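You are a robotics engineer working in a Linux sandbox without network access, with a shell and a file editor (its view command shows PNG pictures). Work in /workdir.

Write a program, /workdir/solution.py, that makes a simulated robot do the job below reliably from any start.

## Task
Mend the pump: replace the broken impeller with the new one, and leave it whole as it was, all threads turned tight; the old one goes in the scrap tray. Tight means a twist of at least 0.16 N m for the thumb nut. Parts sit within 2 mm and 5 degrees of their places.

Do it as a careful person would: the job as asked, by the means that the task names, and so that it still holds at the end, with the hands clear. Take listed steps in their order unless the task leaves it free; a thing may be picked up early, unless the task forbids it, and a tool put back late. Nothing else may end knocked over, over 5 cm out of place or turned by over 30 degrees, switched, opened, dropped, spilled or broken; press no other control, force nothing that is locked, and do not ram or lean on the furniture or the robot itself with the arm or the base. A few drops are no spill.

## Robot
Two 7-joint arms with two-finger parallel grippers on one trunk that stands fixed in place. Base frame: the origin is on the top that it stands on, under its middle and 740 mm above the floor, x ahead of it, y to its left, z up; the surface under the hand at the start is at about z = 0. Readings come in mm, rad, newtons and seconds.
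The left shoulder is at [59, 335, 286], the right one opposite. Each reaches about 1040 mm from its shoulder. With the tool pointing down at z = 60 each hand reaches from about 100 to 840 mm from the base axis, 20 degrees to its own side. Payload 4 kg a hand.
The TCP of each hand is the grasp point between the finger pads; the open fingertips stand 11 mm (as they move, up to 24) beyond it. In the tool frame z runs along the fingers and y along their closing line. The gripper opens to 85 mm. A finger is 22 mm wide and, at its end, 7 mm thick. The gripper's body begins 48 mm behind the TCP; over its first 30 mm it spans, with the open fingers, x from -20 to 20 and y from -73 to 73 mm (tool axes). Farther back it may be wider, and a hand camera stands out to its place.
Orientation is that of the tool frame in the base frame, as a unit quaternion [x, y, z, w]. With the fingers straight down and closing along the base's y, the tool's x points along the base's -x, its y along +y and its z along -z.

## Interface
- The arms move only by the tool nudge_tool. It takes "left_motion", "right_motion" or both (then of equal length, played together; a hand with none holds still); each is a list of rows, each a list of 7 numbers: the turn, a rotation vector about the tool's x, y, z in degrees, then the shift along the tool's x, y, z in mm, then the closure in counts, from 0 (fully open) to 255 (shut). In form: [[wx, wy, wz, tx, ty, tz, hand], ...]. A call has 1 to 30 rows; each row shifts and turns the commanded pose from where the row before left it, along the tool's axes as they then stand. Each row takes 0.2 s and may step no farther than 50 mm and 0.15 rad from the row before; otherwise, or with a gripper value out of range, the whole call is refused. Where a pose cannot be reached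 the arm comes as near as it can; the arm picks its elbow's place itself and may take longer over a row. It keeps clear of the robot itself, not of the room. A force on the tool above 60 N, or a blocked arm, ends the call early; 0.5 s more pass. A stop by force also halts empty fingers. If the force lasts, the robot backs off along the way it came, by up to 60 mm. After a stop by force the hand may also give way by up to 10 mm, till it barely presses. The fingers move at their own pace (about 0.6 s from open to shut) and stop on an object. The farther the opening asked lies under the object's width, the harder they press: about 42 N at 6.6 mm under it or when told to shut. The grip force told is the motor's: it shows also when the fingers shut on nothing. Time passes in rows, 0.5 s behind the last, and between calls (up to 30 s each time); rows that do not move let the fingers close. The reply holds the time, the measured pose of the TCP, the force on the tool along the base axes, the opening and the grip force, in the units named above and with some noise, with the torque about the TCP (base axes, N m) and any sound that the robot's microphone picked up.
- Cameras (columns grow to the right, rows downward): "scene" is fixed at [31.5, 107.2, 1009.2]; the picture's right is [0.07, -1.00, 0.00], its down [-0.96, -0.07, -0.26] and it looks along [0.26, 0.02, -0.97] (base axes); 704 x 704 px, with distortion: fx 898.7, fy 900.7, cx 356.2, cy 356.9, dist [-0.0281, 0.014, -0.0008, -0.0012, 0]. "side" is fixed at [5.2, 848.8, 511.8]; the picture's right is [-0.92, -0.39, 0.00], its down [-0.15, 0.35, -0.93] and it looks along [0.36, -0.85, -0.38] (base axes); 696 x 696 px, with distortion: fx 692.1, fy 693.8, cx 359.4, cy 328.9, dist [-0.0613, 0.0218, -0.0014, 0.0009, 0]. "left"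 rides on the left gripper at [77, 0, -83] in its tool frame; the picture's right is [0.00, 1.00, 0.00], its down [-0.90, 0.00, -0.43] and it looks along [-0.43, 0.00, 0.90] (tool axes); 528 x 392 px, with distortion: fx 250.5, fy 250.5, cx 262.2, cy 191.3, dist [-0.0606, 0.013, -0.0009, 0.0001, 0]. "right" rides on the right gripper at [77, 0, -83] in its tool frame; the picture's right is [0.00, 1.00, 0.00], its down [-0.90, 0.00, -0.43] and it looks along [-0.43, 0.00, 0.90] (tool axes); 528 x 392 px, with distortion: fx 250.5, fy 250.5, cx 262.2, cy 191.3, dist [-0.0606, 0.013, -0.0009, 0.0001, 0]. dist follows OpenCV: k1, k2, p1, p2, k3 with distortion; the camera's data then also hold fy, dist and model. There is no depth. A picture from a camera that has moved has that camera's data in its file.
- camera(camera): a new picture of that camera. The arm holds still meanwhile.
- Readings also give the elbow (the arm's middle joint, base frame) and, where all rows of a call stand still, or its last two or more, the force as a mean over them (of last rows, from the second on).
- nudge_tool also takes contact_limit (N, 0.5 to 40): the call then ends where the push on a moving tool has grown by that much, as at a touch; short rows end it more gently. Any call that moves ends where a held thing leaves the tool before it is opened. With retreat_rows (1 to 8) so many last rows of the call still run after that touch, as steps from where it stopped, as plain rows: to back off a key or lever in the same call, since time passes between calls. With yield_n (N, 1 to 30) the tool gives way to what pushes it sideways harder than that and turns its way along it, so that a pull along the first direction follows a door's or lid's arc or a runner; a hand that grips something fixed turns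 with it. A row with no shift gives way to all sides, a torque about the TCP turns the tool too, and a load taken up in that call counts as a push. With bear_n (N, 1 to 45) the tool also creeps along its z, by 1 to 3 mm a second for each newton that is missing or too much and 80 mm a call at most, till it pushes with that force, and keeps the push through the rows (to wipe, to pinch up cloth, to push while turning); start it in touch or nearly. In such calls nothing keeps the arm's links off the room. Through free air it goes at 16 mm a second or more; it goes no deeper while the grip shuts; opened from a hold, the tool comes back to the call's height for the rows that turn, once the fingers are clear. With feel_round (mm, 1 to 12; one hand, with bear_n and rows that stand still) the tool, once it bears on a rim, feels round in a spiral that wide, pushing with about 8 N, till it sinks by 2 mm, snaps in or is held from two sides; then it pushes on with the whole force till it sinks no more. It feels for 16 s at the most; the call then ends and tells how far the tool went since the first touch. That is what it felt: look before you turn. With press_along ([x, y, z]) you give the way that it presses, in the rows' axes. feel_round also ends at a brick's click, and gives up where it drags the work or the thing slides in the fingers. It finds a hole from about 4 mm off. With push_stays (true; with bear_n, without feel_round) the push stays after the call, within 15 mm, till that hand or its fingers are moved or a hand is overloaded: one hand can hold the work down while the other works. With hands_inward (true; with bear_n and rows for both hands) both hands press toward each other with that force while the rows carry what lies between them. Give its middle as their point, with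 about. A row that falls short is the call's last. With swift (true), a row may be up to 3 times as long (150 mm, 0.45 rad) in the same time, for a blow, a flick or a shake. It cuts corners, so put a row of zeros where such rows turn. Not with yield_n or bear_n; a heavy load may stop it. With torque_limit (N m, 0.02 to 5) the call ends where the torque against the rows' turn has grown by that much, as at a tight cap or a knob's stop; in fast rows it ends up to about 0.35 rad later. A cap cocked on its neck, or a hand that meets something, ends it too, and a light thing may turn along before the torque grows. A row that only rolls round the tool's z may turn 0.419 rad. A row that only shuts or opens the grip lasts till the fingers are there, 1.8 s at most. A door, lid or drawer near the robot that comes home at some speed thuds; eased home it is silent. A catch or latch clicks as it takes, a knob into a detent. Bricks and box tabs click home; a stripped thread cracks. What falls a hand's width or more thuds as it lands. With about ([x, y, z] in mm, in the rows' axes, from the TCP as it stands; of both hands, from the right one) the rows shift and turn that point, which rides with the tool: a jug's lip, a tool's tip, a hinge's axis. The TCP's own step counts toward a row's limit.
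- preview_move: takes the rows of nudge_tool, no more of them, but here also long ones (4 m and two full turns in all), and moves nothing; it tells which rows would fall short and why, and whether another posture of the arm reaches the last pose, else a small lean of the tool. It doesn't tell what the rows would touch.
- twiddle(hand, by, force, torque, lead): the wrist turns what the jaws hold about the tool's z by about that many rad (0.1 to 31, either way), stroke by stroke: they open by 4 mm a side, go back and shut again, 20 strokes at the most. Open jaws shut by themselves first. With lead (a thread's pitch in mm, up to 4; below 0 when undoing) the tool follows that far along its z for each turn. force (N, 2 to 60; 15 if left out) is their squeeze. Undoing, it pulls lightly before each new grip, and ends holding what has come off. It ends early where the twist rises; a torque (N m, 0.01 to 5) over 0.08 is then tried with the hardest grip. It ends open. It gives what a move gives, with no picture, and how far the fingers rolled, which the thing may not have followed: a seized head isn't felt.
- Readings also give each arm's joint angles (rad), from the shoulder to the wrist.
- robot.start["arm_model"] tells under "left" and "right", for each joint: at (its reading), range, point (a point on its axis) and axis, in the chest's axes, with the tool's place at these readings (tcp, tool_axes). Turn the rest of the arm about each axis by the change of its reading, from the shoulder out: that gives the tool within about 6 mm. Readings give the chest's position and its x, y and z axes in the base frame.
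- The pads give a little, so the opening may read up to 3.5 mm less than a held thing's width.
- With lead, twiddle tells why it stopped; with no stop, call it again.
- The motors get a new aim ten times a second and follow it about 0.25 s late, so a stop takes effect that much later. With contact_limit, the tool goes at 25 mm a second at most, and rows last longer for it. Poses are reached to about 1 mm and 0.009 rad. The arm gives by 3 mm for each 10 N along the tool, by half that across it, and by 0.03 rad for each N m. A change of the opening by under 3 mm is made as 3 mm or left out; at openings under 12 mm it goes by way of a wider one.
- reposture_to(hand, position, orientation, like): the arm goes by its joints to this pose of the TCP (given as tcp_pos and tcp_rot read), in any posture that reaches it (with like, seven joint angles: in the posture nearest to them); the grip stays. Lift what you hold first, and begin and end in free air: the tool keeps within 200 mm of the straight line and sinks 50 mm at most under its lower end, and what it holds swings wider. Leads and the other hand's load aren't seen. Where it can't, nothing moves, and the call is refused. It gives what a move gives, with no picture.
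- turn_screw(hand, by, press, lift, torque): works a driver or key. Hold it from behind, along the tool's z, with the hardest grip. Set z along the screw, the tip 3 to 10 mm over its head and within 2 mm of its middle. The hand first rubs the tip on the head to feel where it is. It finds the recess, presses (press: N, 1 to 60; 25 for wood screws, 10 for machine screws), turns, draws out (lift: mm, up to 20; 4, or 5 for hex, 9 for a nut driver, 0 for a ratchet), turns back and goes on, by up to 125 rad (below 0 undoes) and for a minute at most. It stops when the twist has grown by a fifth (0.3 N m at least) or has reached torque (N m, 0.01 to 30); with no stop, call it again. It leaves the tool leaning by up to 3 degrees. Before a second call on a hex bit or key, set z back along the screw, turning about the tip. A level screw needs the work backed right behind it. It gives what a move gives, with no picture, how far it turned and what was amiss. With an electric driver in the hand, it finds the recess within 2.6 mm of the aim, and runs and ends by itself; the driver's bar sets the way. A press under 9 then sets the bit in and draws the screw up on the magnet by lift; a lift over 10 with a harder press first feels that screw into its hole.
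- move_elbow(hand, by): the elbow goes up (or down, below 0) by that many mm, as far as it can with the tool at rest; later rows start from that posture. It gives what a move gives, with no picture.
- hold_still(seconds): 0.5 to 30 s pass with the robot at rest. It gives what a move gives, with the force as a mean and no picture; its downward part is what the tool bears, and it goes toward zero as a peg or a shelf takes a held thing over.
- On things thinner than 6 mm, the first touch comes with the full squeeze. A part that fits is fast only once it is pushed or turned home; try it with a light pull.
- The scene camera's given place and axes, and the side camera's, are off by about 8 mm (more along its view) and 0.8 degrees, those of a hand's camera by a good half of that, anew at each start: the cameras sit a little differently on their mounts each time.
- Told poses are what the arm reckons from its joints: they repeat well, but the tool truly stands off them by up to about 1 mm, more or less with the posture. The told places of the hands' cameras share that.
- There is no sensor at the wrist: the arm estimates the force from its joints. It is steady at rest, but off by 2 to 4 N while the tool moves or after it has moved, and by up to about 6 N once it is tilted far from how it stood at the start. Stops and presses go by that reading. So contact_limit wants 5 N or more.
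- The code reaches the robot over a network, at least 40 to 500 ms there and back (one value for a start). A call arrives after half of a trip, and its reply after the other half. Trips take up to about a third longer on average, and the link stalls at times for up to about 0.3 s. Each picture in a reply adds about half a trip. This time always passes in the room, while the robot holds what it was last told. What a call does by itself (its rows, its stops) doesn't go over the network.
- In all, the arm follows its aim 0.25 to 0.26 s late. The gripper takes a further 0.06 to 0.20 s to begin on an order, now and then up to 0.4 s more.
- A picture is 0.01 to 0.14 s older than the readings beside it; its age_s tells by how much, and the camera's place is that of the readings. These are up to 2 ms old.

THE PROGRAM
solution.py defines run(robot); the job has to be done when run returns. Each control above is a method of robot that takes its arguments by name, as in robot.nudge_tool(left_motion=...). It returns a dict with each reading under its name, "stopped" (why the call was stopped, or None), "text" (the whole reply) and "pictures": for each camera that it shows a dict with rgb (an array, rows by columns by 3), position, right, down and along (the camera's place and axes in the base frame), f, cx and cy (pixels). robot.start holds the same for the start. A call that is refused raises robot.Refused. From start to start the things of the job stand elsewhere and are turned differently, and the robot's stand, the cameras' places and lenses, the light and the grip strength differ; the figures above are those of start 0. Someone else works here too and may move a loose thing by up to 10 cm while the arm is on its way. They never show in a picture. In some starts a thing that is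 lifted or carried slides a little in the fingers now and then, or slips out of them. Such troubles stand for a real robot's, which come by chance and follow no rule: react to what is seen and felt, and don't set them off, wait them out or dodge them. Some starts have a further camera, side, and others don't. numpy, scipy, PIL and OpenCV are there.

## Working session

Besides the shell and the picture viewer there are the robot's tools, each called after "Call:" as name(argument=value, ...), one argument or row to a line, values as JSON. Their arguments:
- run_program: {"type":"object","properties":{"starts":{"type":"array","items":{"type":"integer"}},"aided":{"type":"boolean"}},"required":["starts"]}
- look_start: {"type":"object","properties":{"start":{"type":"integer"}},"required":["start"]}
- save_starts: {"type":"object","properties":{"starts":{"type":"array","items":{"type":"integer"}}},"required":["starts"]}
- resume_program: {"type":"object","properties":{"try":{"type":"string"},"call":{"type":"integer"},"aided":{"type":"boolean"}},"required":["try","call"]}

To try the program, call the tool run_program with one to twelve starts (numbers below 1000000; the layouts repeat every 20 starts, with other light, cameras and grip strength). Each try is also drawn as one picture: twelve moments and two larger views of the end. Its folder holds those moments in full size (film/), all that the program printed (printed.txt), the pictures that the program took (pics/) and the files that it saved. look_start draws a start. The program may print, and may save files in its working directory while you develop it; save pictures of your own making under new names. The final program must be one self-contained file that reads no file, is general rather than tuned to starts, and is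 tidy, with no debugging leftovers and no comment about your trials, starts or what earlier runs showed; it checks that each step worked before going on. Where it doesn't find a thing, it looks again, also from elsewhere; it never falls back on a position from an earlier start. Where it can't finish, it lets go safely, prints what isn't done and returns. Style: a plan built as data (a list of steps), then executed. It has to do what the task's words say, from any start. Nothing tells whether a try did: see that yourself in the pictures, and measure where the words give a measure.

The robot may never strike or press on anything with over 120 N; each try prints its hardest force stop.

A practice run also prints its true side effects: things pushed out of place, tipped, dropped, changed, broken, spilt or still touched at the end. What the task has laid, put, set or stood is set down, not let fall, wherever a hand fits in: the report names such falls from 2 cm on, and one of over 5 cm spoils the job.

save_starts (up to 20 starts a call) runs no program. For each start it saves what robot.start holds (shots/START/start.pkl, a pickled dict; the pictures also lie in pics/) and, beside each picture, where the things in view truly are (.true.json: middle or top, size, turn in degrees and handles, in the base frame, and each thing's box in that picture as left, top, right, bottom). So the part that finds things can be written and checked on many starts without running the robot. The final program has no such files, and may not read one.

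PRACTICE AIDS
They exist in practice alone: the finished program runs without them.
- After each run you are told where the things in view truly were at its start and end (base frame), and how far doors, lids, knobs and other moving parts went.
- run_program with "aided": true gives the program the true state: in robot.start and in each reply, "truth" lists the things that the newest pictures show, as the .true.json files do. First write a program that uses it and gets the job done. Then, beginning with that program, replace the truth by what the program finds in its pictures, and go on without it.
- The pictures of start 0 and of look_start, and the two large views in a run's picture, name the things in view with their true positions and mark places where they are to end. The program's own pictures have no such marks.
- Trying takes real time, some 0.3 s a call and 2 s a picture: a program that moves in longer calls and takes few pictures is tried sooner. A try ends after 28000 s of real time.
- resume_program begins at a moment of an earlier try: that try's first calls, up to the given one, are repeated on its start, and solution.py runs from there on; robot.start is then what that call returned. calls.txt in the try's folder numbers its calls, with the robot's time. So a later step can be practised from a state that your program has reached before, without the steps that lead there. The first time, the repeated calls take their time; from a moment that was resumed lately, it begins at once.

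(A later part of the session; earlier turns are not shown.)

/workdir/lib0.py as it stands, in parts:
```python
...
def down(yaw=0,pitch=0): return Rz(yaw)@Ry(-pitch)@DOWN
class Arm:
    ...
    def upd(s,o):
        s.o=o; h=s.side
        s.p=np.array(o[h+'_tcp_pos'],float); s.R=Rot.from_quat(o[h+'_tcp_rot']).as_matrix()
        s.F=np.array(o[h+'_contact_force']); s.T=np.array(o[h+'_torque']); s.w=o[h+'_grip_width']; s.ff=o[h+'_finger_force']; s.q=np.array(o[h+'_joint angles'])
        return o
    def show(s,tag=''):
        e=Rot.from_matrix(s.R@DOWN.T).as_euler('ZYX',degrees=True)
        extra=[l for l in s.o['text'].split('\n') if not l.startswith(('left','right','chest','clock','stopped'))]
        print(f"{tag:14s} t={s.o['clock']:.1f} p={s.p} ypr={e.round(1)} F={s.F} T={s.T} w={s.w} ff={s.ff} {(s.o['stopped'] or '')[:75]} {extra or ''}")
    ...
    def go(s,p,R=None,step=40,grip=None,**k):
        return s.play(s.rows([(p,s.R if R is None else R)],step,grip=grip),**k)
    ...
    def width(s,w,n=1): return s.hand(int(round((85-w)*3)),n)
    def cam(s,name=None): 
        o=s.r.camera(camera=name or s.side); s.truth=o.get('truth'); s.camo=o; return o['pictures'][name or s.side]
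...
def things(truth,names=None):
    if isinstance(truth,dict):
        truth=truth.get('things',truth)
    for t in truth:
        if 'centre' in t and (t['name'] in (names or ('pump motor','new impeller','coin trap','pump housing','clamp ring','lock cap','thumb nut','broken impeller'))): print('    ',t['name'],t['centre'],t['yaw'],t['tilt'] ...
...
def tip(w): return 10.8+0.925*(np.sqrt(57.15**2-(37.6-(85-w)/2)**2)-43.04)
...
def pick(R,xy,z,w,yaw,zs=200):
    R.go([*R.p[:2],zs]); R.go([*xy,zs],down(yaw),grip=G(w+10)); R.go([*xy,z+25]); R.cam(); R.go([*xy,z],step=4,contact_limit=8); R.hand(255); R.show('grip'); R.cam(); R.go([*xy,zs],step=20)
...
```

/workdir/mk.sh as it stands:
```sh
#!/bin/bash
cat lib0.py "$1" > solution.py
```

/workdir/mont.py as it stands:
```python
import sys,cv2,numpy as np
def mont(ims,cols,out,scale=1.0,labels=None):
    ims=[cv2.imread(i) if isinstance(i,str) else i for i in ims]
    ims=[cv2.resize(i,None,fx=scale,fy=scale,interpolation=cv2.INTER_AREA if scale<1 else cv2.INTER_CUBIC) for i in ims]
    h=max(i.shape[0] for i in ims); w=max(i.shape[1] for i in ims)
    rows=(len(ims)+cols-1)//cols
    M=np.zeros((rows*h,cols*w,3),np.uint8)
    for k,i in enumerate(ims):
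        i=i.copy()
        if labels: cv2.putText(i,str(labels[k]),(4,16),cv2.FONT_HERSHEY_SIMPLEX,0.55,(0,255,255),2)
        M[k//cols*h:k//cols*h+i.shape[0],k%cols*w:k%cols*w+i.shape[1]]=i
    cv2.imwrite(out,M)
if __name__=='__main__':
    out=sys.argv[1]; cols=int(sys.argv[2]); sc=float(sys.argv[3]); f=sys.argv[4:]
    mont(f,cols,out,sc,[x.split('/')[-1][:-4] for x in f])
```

```bash
cd /workdir; head -42 runs/013*/printed.txt | grep -v "11.0\]" | cut -c1-250
```

```text
tw             t=1089.2 p=[239.6  -3.6 147.4] ypr=[-169.2    0.2   -0.2] F=[0.1 0.3 0. ] T=[-0.07 -0.11  0.15] w=35.5 ff=0.0  ['fingers rolled: 2.496', 'strokes: 2']
None {'stopped': None, 'clock': 1089.2, 'fingers rolled': 2.496, 'strokes': 2}
     pump motor [275.0, 34.0, 61.0] -73.0 0 [0.0, 121.0]
     clamp ring [271.0, 44.0, 117.0] -73.0 0 [109.0, 124.0]
     thumb nut [240.0, -4.0, 124.0] -12.0 0 [113.0, 134.0]
tw             t=1100.8 p=[240.7  -3.4 146.5] ypr=[-162.8    0.1   -0.3] F=[ 1.2 -1.3 -1. ] T=[ 0.19 -0.06  0.15] w=35.5 ff=0.0  ['fingers rolled: 2.496', 'strokes: 2']
None {'stopped': None, 'clock': 1100.8, 'fingers rolled': 2.496, 'strokes': 2}
     pump motor [275.0, 34.0, 61.0] -73.0 0 [0.0, 121.0]
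     clamp ring [271.0, 44.0, 118.0] -73.0 1 [108.0, 127.0]
     thumb nut [240.0, -4.0, 123.0] -154.0 0 [113.0, 134.0]
tw             t=1112.8 p=[239.6  -3.7 146.3] ypr=[-163.4    0.1   -0.2] F=[ 0.5 -0.8  0.1] T=[0.06 0.   0.14] w=35.1 ff=0.1  ['fingers rolled: 2.496', 'strokes: 2']
None {'stopped': None, 'clock': 1112.8, 'fingers rolled': 2.496, 'strokes': 2}
     pump motor [275.0, 34.0, 61.0] -73.0 0 [0.0, 121.0]
     clamp ring [270.0, 44.0, 119.0] -72.0 4 [107.0, 132.0]
     thumb nut [240.0, -4.0, 123.0] 63.0 0 [112.0, 133.0]
tw             t=1125.1 p=[239.8  -3.8 145.9] ypr=[-163.3    0.2   -0.3] F=[ 1.3 -0.4 -0.3] T=[0.01 0.04 0.06] w=35.5 ff=0.0  ['fingers rolled: 2.496', 'strokes: 2']
None {'stopped': None, 'clock': 1125.1, 'fingers rolled': 2.496, 'strokes': 2}
     pump motor [274.0, 34.0, 61.0] -73.0 0 [0.0, 121.0]
     clamp ring [270.0, 43.0, 121.0] -72.0 7 [106.0, 136.0]
     thumb nut [240.0, -4.0, 122.0] -80.0 0 [112.0, 133.0]
tw             t=1146.5 p=[239.9  -3.7 145.2] ypr=[-82.5   0.3  -0.1] F=[-0.4  0.  -1. ] T=[-0.09 -0.21  0.14] w=36.3 ff=0.2 the twist at the wrist rose to the torque asked for ['fingers rolled: 1.99', 'strokes: 3']
the twist at the wrist rose to the torque asked for {'stopped': 'the twist at the wrist rose to the torque asked for', 'clock': 1146.5, 'fingers rolled': 1.99, 'strokes': 3}
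     pump motor [274.0, 34.0, 61.0] -73.0 0 [0.0, 121.0]
     clamp ring [270.0, 43.0, 122.0] -72.0 8 [105.0, 139.0]
     thumb nut [240.0, -4.0, 122.0] -155.0 0 [112.0, 133.0]
grip           t=1150.6 p=[240.2  -4.4 145.2] ypr=[-20.    0.2   0.3] F=[ 0.9 -1.9  0.6] T=[-0.03  0.01  0.15] w=23.0 ff=41.9  
twist          t=1152.1 p=[240.2  -4.4 145.2] ypr=[-20.6   0.1   0.3] F=[ 1.3 -1.2 -0.2] T=[-0.03 -0.04  0.17] w=23.0 ff=41.7  
twist          t=1153.5 p=[240.2  -4.4 145.2] ypr=[-21.9   0.2   0.3] F=[ 1.6 -1.1 -0.2] T=[0.03 0.1  0.16] w=23.0 ff=41.3  
twist          t=1155.0 p=[240.1  -4.4 145.2] ypr=[-22.8   0.2   0.3] F=[ 1.5 -1.   0.3] T=[0.1  0.06 0.43] w=23.0 ff=41.8  
twist          t=1156.5 p=[240.1  -4.4 145.1] ypr=[-23.4   0.1   0.3] F=[ 1.6 -0.8 -0.1] T=[0.08 0.1  0.45] w=23.0 ff=41.9  
twist          t=1157.9 p=[240.1  -4.4 145.1] ypr=[-24.2   0.2   0.2] F=[ 1.8 -1.4  0.5] T=[0.13 0.14 0.49] w=23.0 ff=41.5  
twist          t=1159.4 p=[240.   -4.4 145.1] ypr=[-25.5   0.1   0.2] F=[ 1.7 -0.8  0.1] T=[0.13 0.21 0.59] w=23.8 ff=42.5  
```

```bash
cd /workdir; cat > e11.py <<'E'
def trial(R,c,z,zc,yaw,tag,offs):
    for o in offs:
        xy=c+np.array(o[:2]); y=yaw+(o[2] if len(o)>2 else 0)
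        R.go([*R.p[:2],zc+4],step=8); R.go([*xy,zc+4],down(y)); e=R.p[:2]-c
        R.go([*xy,z-3],step=3,contact_limit=6); print(tag,o,'hover off',e,'end off',R.p[:2]-c,'above seat %.1f'%(R.p[2]-z),R.F,bool(R.o['stopped']))
    R.go([*R.p[:2],zc+4],step=8); R.cam(); things(R.truth,['pump motor'])
def run(robot):
    L=Arm(robot,'left'); R=Arm(robot,'right')
    R.upd(robot.reposture_to(hand='right',position=[300,-130,250],orientation=list(Rot.from_matrix(down(-25)).as_quat()),like=[0.6,0.2,-0.2,2.0,0,0.9,1.6]))
    c=np.array([276,34.1]); offs=[(1,0),(-1,0),(0,1.7),(0,-1.7),(2.5,0),(-2.5,0)]
    z=8+tip(46); pick(R,(408,-134),z,46,-25); R.go([*c,200],down(-43)); trial(R,c,z+71,z+96,-43,'imp',offs); R.go([*c,R.p[2]]); R.go([*c,z+68],step=3,contact_limit=6); R.show('in')
    R.width(53); R.go([*c,200]);
    z=3+tip(16); pick(R,(330,-120),z,16,-43); R.go([*c,200]); trial(R,c,z+88.5,z+96,-43,'cap',offs)
    R.go([*c,R.p[2]]); R.go([*c,z+80],step=2,contact_limit=18); R.show('in')
    R.width(26); R.go([*c,200]);
    z=26+tip(58); pick(R,(400.4,160.2),z,58,-43); R.go([*c,200]); trial(R,c,z+66,z+72,-43,'trap',offs); R.go([*c,R.p[2]]); R.go([*c,z+63],step=3,contact_limit=6); R.show('in'); R.width(68); R.go([*c,200])
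    z=47+tip(33); pick(R,(399.6,49.5),z,33,-43,230); R.go([*c,230]); trial(R,c,z+66,z+79,-43,'housing',offs[2:]+[(0,0,6),(0,0,-12)]); R.go([*c,R.p[2]],down(-43)); R.go([*c,z+63],step=3,contact_limit=6); R.show('in');  R.width(44); R.go([*c,200]);
    z=5.5+tip(41); pick(R,(170.5,169.9),z,41,-43); R.go([*c,200]); trial(R,c,z+109,z+127,-43,'ring',offs[2:]+[(0,0,2),(0,0,-3)]); R.go([*c,R.p[2]],down(-43)); R.go([*c,z+106],step=3,contact_limit=6); R.show('in'); R.width(52); R.go([*c,200]);
    s=c+51.5*np.array([np.cos(np.radians(-133)),np.sin(np.radians(-133))])
    z=10+tip(24); pick(R,(200,-130),z,24,-43); R.go([*s,200]); trial(R,s,z+119,z+121,-43,'nut',offs)
E
./mk.sh e11.py
```

```text
(no output)
```

Call:
resume_program(
  try="008_start0",
  call=303,
  aided=true,
)

```text
start 0: the program ran to its end; ended at 1061 s after 195 calls; force stops 0; side effects: dp nut2 is still touched; picture: runs/014_start0/film.png
truly, at the start (base frame, mm): pump motor middle [275.0, 33.0, 61.0], turned -75.0 degrees; new impeller middle [408.0, -134.0, 8.0], turned -175.0 degrees; coin trap middle [275.0, 33.0, 86.0], turned -75.0 degrees; pump housing middle [279.0, 17.0, 97.0], turned -75.0 degrees; clamp ring middle [272.0, 44.0, 116.0], turned -75.0 degrees; lock cap middle [275.0, 33.0, 94.0], turned -75.0 degrees; thumb nut middle [324.0, 20.0, 123.0], turned -75.0 degrees; thumb nut middle [262.0, 83.0, 123.0], turned -75.0 degrees; thumb nut middle [239.0, -3.0, 123.0], turned -75.0 degrees; broken impeller middle [275.0, 33.0, 79.0], turned -75.0 degrees; scrap tray top [285.0, 196.0, 4.0], turned -89.0 degrees; pump leaflet middle [589.0, 240.0, 133.0], turned -90.0 degrees; crown middle [415.0, 290.0, 9.0], turned -90.0 degrees; small tier middle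 [310.0, 295.0, 12.0], turned -90.0 degrees; scrap tray middle [285.0, 196.0, 11.0], turned -89.0 degrees; large tier middle [400.0, 410.0, 13.0], turned -90.0 degrees
truly, at the end (base frame, mm): pump motor middle [272.0, 32.0, 61.0], turned -74.0 degrees; new impeller middle [272.0, 33.0, 79.0], turned 166.0 degrees; coin trap middle [272.0, 33.0, 86.0], turned -74.0 degrees; pump housing middle [278.0, 16.0, 97.0], turned -74.0 degrees; clamp ring middle [270.0, 44.0, 117.0], turned -74.0 degrees; thumb nut middle [161.0, -129.0, 11.0], turned -20.0 degrees; thumb nut middle [121.0, -127.0, 11.0], turned -13.0 degrees; thumb nut middle [238.0, -3.0, 136.0], turned -79.0 degrees; broken impeller middle [285.0, 197.0, 12.0], turned -30.0 degrees; scrap tray top [285.0, 196.0, 4.0], turned -89.0 degrees; scrap tray middle [285.0, 196.0, 11.0], turned -89.0 degrees; pump leaflet middle [589.0, 240.0, 133.0], turned -90.0 degrees; crown middle [415.0, 290.0, 9.0], turned -90.0 degrees; large tier middle [400.0, 410.0, 13.0], turned -90.0 degrees; wheel disc middle [290.0, -295.0, 16.0], turned 14.0 degrees; small tier middle [310.0, 295.0, 12.0], turned -90.0 degrees
7] end off [-0.1  0.3] above seat 0.3 [ 0.1 -2.2  1.8] True
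housing (0, -1.7) hover off [-0.5 -1.1] end off [ 0.3 -1.9] above seat 0.5 [ 0.7 -1.3  1.5] True
housing (2.5, 0) hover off [ 2.5 -0.8] end off [ 1.6 -0.2] above seat 0.4 [-2.4 -1.5 -0.5] True
housing (-2.5, 0) hover off [-3.3 -0.6] end off [-1.2 -0.5] above seat 0.8 [ 2.3 -1.   0.3] True
housing (0, 0, 6) hover off [-0.4  0.1] end off [ 0.8 -1. ] above seat 0.7 [ 0.6 -2.1  0.2] True
housing (0, 0, -12) hover off [0. 0.] end off [-0.5  1.5] above seat 4.8 [-0.9 -0.9 -0.6] True
     pump motor [276.0, 34.0, 61.0] -73.0 0 [0.0, 121.0]
in             t=980.0 p=[276.7  34.3 136.2] ypr=[-43.1   0.1  -0.1] F=[-0.3 -1.5 -0.7] T=[ 0.23 -0.14  0.11] w=33.9 ff=41.4 stopped in row 7 (right hand): the force on the tool changed by as much as  
grip           t=991.6 p=[169.7 170.3  27.4] ypr=[-43.1   0.1  -0.1] F=[ 1.4 -1.3  1.4] T=[0.26 0.1  0.06] w=40.6 ff=42.0  
ring (0, 1.7) hover off [-0.2  2.2] end off [-0.3  1.5] above seat 11.8 [ 0.8 -1.9 -1.3] True
ring (0, -1.7) hover off [-0.1 -1.3] end off [ 0.3 -1.6] above seat 12.3 [ 0.  -2.9  1.2] True
ring (2.5, 0) hover off [ 2.5 -0.1] end off [3.2 0. ] above seat 17.6 [-0.2 -2.3  0.9] True
ring (-2.5, 0) hover off [-2.1 -0.2] end off [-2.2  0.2] above seat 11.2 [-0.1 -0.6  0.6] True
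ring (0, 0, 2) hover off [0.4 0.6] end off [ 0.3 -0.2] above seat -0.2 [ 0.4 -1.1  1.1] True
ring (0, 0, -3) hover off [0.6 0.5] end off [-0.1  0.1] above seat 11.8 [ 0.9 -0.5  1. ] True
     pump motor [276.0, 34.0, 61.0] -73.0 0 [0.0, 121.0]
in             t=1024.5 p=[275.5  34.  148. ] ypr=[-42.9  -0.2   0.2] F=[ 2.5 -2.1 -0.6] T=[0.23 0.17 0.2 ] w=40.6 ff=41.5 stopped in row 6 (right hand): the force on the tool changed by as much as  
grip           t=1034.4 p=[ 200.5 -130.    33.3] ypr=[-42.9   0.    0. ] F=[ 0.  -1.7 -0.2] T=[ 0.32 -0.15  0.2 ] w=24.2 ff=41.8  
nut (1, 0) hover off [1.92 0.36] end off [ 0.42 -0.04] above seat -0.5 [ 1.4 -0.9  1.9] True
nut (-1, 0) hover off [-0.68 -0.14] end off [-1.98 -1.04] above seat -0.2 [ 0.7 -4.2  0.8] True
nut (0, 1.7) hover off [0.02 1.06] end off [0.32 2.06] above seat 2.2 [ 0.9 -1.5 -0.3] True
nut (0, -1.7) hover off [ 0.22 -2.04] end off [ 0.12 -1.94] above seat 2.3 [ 0.6 -1.3 -0.3] True
nut (2.5, 0) hover off [1.92 0.16] end off [2.22 0.06] above seat 2.3 [-0.1 -1.2 -0.1] True
nut (-2.5, 0) hover off [-1.98 -0.14] end off [-3.28 -1.04] above seat 0.4 [-1.6 -2.5  2.1] True
     pump motor [272.0, 32.0, 61.0] -74.0 0 [0.0, 121.0]
```

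```bash
cd /workdir; cat runs/014*/printed.txt | grep -v "^grip" | cut -c1-130
```

```text
imp (1, 0) hover off [ 2.2 -0.3] end off [ 0.2 -0.1] above seat -0.3 [1.9 0.2 0.9] True
imp (-1, 0) hover off [-0.4 -0.2] end off [ 0.  -0.4] above seat -0.3 [ 1.5 -1.3 -0.3] True
imp (0, 1.7) hover off [1.  2.5] end off [0.4 2. ] above seat 24.3 [ 0.5  0.1 -0.9] True
imp (0, -1.7) hover off [ 0.  -1.9] end off [ 0.5 -0.9] above seat -0.2 [-0.3 -0.9  1.2] True
imp (2.5, 0) hover off [2.7 0.2] end off [2.9 0.4] above seat 24.6 [-0.1 -0.8 -0.3] True
imp (-2.5, 0) hover off [-2.7  0.3] end off [-2.4  0.5] above seat 24.2 [-0.8 -0.7  0.8] True
     pump motor [276.0, 34.0, 61.0] -73.0 0 [0.0, 121.0]
in             t=842.0 p=[276.   33.9  99.7] ypr=[-42.8  -0.   -0.1] F=[ 0.5 -0.1  0.9] T=[-0.07 -0.08  0.09] w=46.0 ff=42.1 stopp
cap (1, 0) hover off [0.6 0.5] end off [0.3 0. ] above seat 0.3 [-0.5 -2.2  0.1] True
cap (-1, 0) hover off [-1.4  0.9] end off [-0.5  0. ] above seat 0.3 [-1.4 -2.1  1. ] True
cap (0, 1.7) hover off [-0.5  1.4] end off [-0.3  2. ] above seat 7.1 [-0.9 -0.8  0.4] True
cap (0, -1.7) hover off [ 0.3 -1. ] end off [-0.2 -0.6] above seat 0.6 [-0.5  1.1  0.9] True
cap (2.5, 0) hover off [2.8 0.9] end off [2.7 1.1] above seat 7.2 [ 1.1 -2.1  1.1] True
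cap (-2.5, 0) hover off [-2.   0.1] end off [-2.6  0.9] above seat 7.2 [ 0.2 -1.2  0.5] True
     pump motor [276.0, 34.0, 61.0] -73.0 0 [0.0, 121.0]
in             t=886.1 p=[276.1  34.1 114.4] ypr=[-43.2   0.1  -0. ] F=[ 0.4 -1.3  1. ] T=[ 0.17 -0.1   0.19] w=16.0 ff=41.6 stopp
trap (1, 0) hover off [ 0.8 -0.4] end off [0.2 0.3] above seat 0.2 [ 0.6 -0.5  0.6] True
trap (-1, 0) hover off [-0.7 -0.2] end off [-0.5 -0.1] above seat 0.3 [ 1.5 -1.1  0.3] True
trap (0, 1.7) hover off [0.1 1.4] end off [-0.3  0.7] above seat 0.3 [ 0.9 -2.1 -0.9] True
trap (0, -1.7) hover off [ 0.1 -1.5] end off [ 0.3 -0.9] above seat -0.0 [-0.1 -1.1 -0.1] True
trap (2.5, 0) hover off [ 2.2 -0.4] end off [ 2.2 -0.1] above seat 4.1 [-0.3 -2.   0.1] True
trap (-2.5, 0) hover off [-2.6  0.1] end off [-0.7 -0.3] above seat 0.4 [ 2.6 -1.6  1. ] True
     pump motor [276.0, 34.0, 61.0] -73.0 0 [0.0, 121.0]
in             t=932.5 p=[276.3  34.5 111. ] ypr=[-43.   -0.1  -0.2] F=[ 0.8 -1.6  0.7] T=[ 0.22 -0.06  0.22] w=57.7 ff=41.2 stopp
housing (0, 1.7) hover off [0.1 2.7] end off [-0.1  0.3] above seat 0.3 [ 0.1 -2.2  1.8] True
housing (0, -1.7) hover off [-0.5 -1.1] end off [ 0.3 -1.9] above seat 0.5 [ 0.7 -1.3  1.5] True
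housing (2.5, 0) hover off [ 2.5 -0.8] end off [ 1.6 -0.2] above seat 0.4 [-2.4 -1.5 -0.5] True
housing (-2.5, 0) hover off [-3.3 -0.6] end off [-1.2 -0.5] above seat 0.8 [ 2.3 -1.   0.3] True
housing (0, 0, 6) hover off [-0.4  0.1] end off [ 0.8 -1. ] above seat 0.7 [ 0.6 -2.1  0.2] True
housing (0, 0, -12) hover off [0. 0.] end off [-0.5  1.5] above seat 4.8 [-0.9 -0.9 -0.6] True
     pump motor [276.0, 34.0, 61.0] -73.0 0 [0.0, 121.0]
in             t=980.0 p=[276.7  34.3 136.2] ypr=[-43.1   0.1  -0.1] F=[-0.3 -1.5 -0.7] T=[ 0.23 -0.14  0.11] w=33.9 ff=41.4 stopp
ring (0, 1.7) hover off [-0.2  2.2] end off [-0.3  1.5] above seat 11.8 [ 0.8 -1.9 -1.3] True
ring (0, -1.7) hover off [-0.1 -1.3] end off [ 0.3 -1.6] above seat 12.3 [ 0.  -2.9  1.2] True
ring (2.5, 0) hover off [ 2.5 -0.1] end off [3.2 0. ] above seat 17.6 [-0.2 -2.3  0.9] True
ring (-2.5, 0) hover off [-2.1 -0.2] end off [-2.2  0.2] above seat 11.2 [-0.1 -0.6  0.6] True
ring (0, 0, 2) hover off [0.4 0.6] end off [ 0.3 -0.2] above seat -0.2 [ 0.4 -1.1  1.1] True
ring (0, 0, -3) hover off [0.6 0.5] end off [-0.1  0.1] above seat 11.8 [ 0.9 -0.5  1. ] True
     pump motor [276.0, 34.0, 61.0] -73.0 0 [0.0, 121.0]
in             t=1024.5 p=[275.5  34.  148. ] ypr=[-42.9  -0.2   0.2] F=[ 2.5 -2.1 -0.6] T=[0.23 0.17 0.2 ] w=40.6 ff=41.5 stopped
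nut (1, 0) hover off [1.92 0.36] end off [ 0.42 -0.04] above seat -0.5 [ 1.4 -0.9  1.9] True
nut (-1, 0) hover off [-0.68 -0.14] end off [-1.98 -1.04] above seat -0.2 [ 0.7 -4.2  0.8] True
nut (0, 1.7) hover off [0.02 1.06] end off [0.32 2.06] above seat 2.2 [ 0.9 -1.5 -0.3] True
nut (0, -1.7) hover off [ 0.22 -2.04] end off [ 0.12 -1.94] above seat 2.3 [ 0.6 -1.3 -0.3] True
nut (2.5, 0) hover off [1.92 0.16] end off [2.22 0.06] above seat 2.3 [-0.1 -1.2 -0.1] True
nut (-2.5, 0) hover off [-1.98 -0.14] end off [-3.28 -1.04] above seat 0.4 [-1.6 -2.5  2.1] True
     pump motor [272.0, 32.0, 61.0] -74.0 0 [0.0, 121.0]
```

```bash
cd /workdir; python3 - <<'E'
import glob,cv2
from mont import *
f=sorted(glob.glob('runs/009_start20/pics/*right.png'))[1:]
mont([cv2.rotate(cv2.imread(x),cv2.ROTATE_180) for x in f]+[cv2.imread('shots/6/pics/000_side.png')[150:542,168:]],2,'v/a.png',1.3)
E
```

```text
(no output)
```

View /workdir/v/a.png

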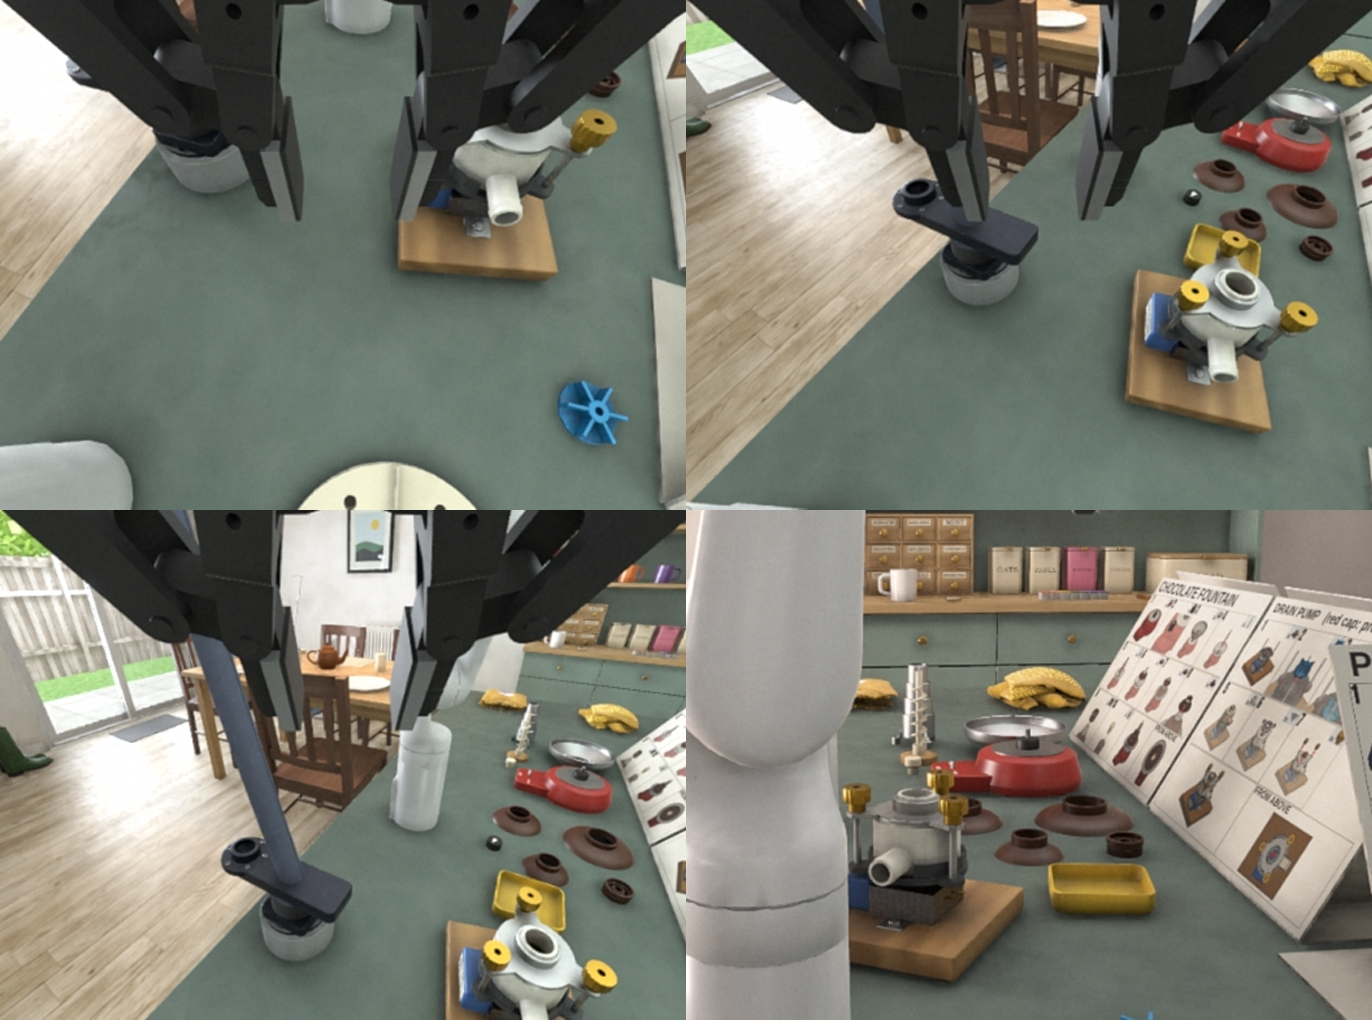

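Call:
save_starts(
  starts=[21,22,23,24,25,26,27,28,29,30,31,32,33,34,35,36,37,38,39,40],
)

```text
shots/21: start.pkl, pics/000_scene.true.json, pics/000_right.true.json, pics/000_left.true.json, pics/000_side.true.json
shots/22: start.pkl, pics/000_scene.true.json, pics/000_right.true.json, pics/000_left.true.json, pics/000_side.true.json
shots/23: start.pkl, pics/000_scene.true.json, pics/000_right.true.json, pics/000_left.true.json, pics/000_side.true.json
shots/24: start.pkl, pics/000_scene.true.json, pics/000_right.true.json, pics/000_left.true.json, pics/000_side.true.json
shots/25: start.pkl, pics/000_scene.true.json, pics/000_right.true.json, pics/000_left.true.json, pics/000_side.true.json
shots/26: start.pkl, pics/000_scene.true.json, pics/000_right.true.json, pics/000_left.true.json, pics/000_side.true.json
shots/27: start.pkl, pics/000_scene.true.json, pics/000_right.true.json, pics/000_left.true.json, pics/000_side.true.json
shots/28: start.pkl, pics/000_scene.true.json, pics/000_right.true.json, pics/000_left.true.json, pics/000_side.true.json
shots/29: start.pkl, pics/000_scene.true.json, pics/000_right.true.json, pics/000_left.true.json, pics/000_side.true.json
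shots/30: start.pkl, pics/000_scene.true.json, pics/000_right.true.json, pics/000_left.true.json, pics/000_side.true.json
shots/31: start.pkl, pics/000_scene.true.json, pics/000_right.true.json, pics/000_left.true.json, pics/000_side.true.json
shots/32: start.pkl, pics/000_scene.true.json, pics/000_right.true.json, pics/000_left.true.json, pics/000_side.true.json
shots/33: start.pkl, pics/000_scene.true.json, pics/000_right.true.json, pics/000_left.true.json, pics/000_side.true.json
shots/34: start.pkl, pics/000_scene.true.json, pics/000_right.true.json, pics/000_left.true.json, pics/000_side.true.json
shots/35: start.pkl, pics/000_scene.true.json, pics/000_right.true.json, pics/000_left.true.json, pics/000_side.true.json
shots/36: start.pkl, pics/000_scene.true.json, pics/000_right.true.json, pics/000_left.true.json, pics/000_side.true.json
shots/37: start.pkl, pics/000_scene.true.json, pics/000_right.true.json, pics/000_left.true.json, pics/000_side.true.json
shots/38: start.pkl, pics/000_scene.true.json, pics/000_right.true.json, pics/000_left.true.json, pics/000_side.true.json
shots/39: start.pkl, pics/000_scene.true.json, pics/000_right.true.json, pics/000_left.true.json, pics/000_side.true.json
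shots/40: start.pkl, pics/000_scene.true.json, pics/000_right.true.json, pics/000_left.true.json, pics/000_side.true.json
```

```bash
cd /workdir; python3 -c "
from mont import *
mont([f'shots/{i}/pics/000_scene.png' for i in range(21,41)],5,'v/b.png',0.5,list(range(21,41)))
r=list(range(0,20))+list(range(21,41))
mont([cv2.imread(f'shots/{i}/pics/000_right.png')[:200] for i in r],5,'v/a.png',0.72,r)
"; python3 - <<'E'
import pickle,numpy as np
from scipy.spatial.transform import Rotation as Rot
np.set_printoptions(precision=3,suppress=True,linewidth=200)
for i in list(range(0,6))+[21,22,23]:
    s=pickle.load(open(f'/workdir/shots/{i}/start.pkl','rb'))
    p=s['pictures']['right']; R=Rot.from_quat(s['right_tcp_rot']).as_matrix()
    print(i,R.T@(p['position']-s['right_tcp_pos']),R.T@p['along'],p['f'],p['cx'],p['cy'],p['dist'],p['rgb'].shape,p['rgb'].dtype,s['right_joint angles'],s['left_joint angles'])
E
```

```text
0 [ 77.3   0.3 -83. ] [-0.429 -0.     0.903] 250.5 262.2 191.3 [-0.061  0.013 -0.001  0.     0.   ] (392, 528, 3) uint8 [0.429, 0.209, -0.305, 1.497, 0.063, 1.443, 2.403] [-0.244, 0.178, -0.653, 1.656, 0.11, 1.346, 2.717]
1 [ 76.699  -0.353 -83.2  ] [-0.43   0.     0.903] 250.5 262.2 191.3 [-0.061  0.013 -0.001  0.     0.   ] (392, 528, 3) uint8 [-0.768, 0.557, -1.393, 1.559, 0.55, 1.487, 2.496] [-0.063, 0.265, -0.634, 1.431, 0.155, 1.496, 2.576]
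2 [ 77.4    -0.266 -83.1  ] [-0.43   0.001  0.903] 250.5 262.2 191.3 [-0.061  0.013 -0.001  0.     0.   ] (392, 528, 3) uint8 [0.414, 0.194, -0.312, 1.454, 0.061, 1.504, 2.417] [-0.515, 0.442, -1.052, 1.422, 0.382, 1.494, 2.618]
3 [ 76.666  -0.066 -83.047] [-0.431  0.     0.903] 250.5 262.2 191.3 [-0.061  0.013 -0.001  0.     0.   ] (392, 528, 3) uint8 [0.475, 0.281, 1.061, 1.473, -0.243, 1.531, -2.562] [0.375, 0.41, -0.349, 1.126, 0.138, 1.627, 2.452]
4 [ 77.134  -0.021 -83.155] [-0.429  0.     0.903] 250.5 262.2 191.3 [-0.061  0.013 -0.001  0.     0.   ] (392, 528, 3) uint8 [0.471, 0.295, 1.025, 1.491, -0.251, 1.494, -2.59] [0.344, 0.614, -0.356, 0.904, 0.204, 1.651, 2.519]
5 [ 76.8  -0.1 -82.8] [-0.431 -0.001  0.902] 250.5 262.2 191.3 [-0.061  0.013 -0.001  0.     0.   ] (392, 528, 3) uint8 [-0.735, 0.571, -1.408, 1.511, 0.562, 1.532, 2.473] [0.422, 0.236, -0.363, 1.332, 0.082, 1.592, 2.367]
21 [ 76.134  -0.052 -83.152] [-0.429 -0.001  0.903] 250.5 262.2 191.3 [-0.061  0.013 -0.001  0.     0.   ] (392, 528, 3) uint8 [-0.553, 0.367, -1.269, 1.513, 0.351, 1.517, 2.428] [0.426, 0.187, -0.284, 1.504, 0.052, 1.457, 2.431]
22 [ 76.534  -0.1   -83.253] [-0.428  0.     0.904] 250.5 262.2 191.3 [-0.061  0.013 -0.001  0.     0.   ] (392, 528, 3) uint8 [0.117, 0.346, -0.545, 1.396, 0.18, 1.449, 2.485] [-0.162, 0.262, -0.712, 1.538, 0.173, 1.407, 2.581]
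23 [ 76.935   0.612 -83.253] [-0.429 -0.     0.903] 250.5 262.2 191.3 [-0.061  0.013 -0.001  0.     0.   ] (392, 528, 3) uint8 [2.046, -0.709, 1.333, 1.712, 0.686, 1.614, 2.393] [0.511, 0.428, -0.171, 1.141, 0.07, 1.578, 2.477]
```

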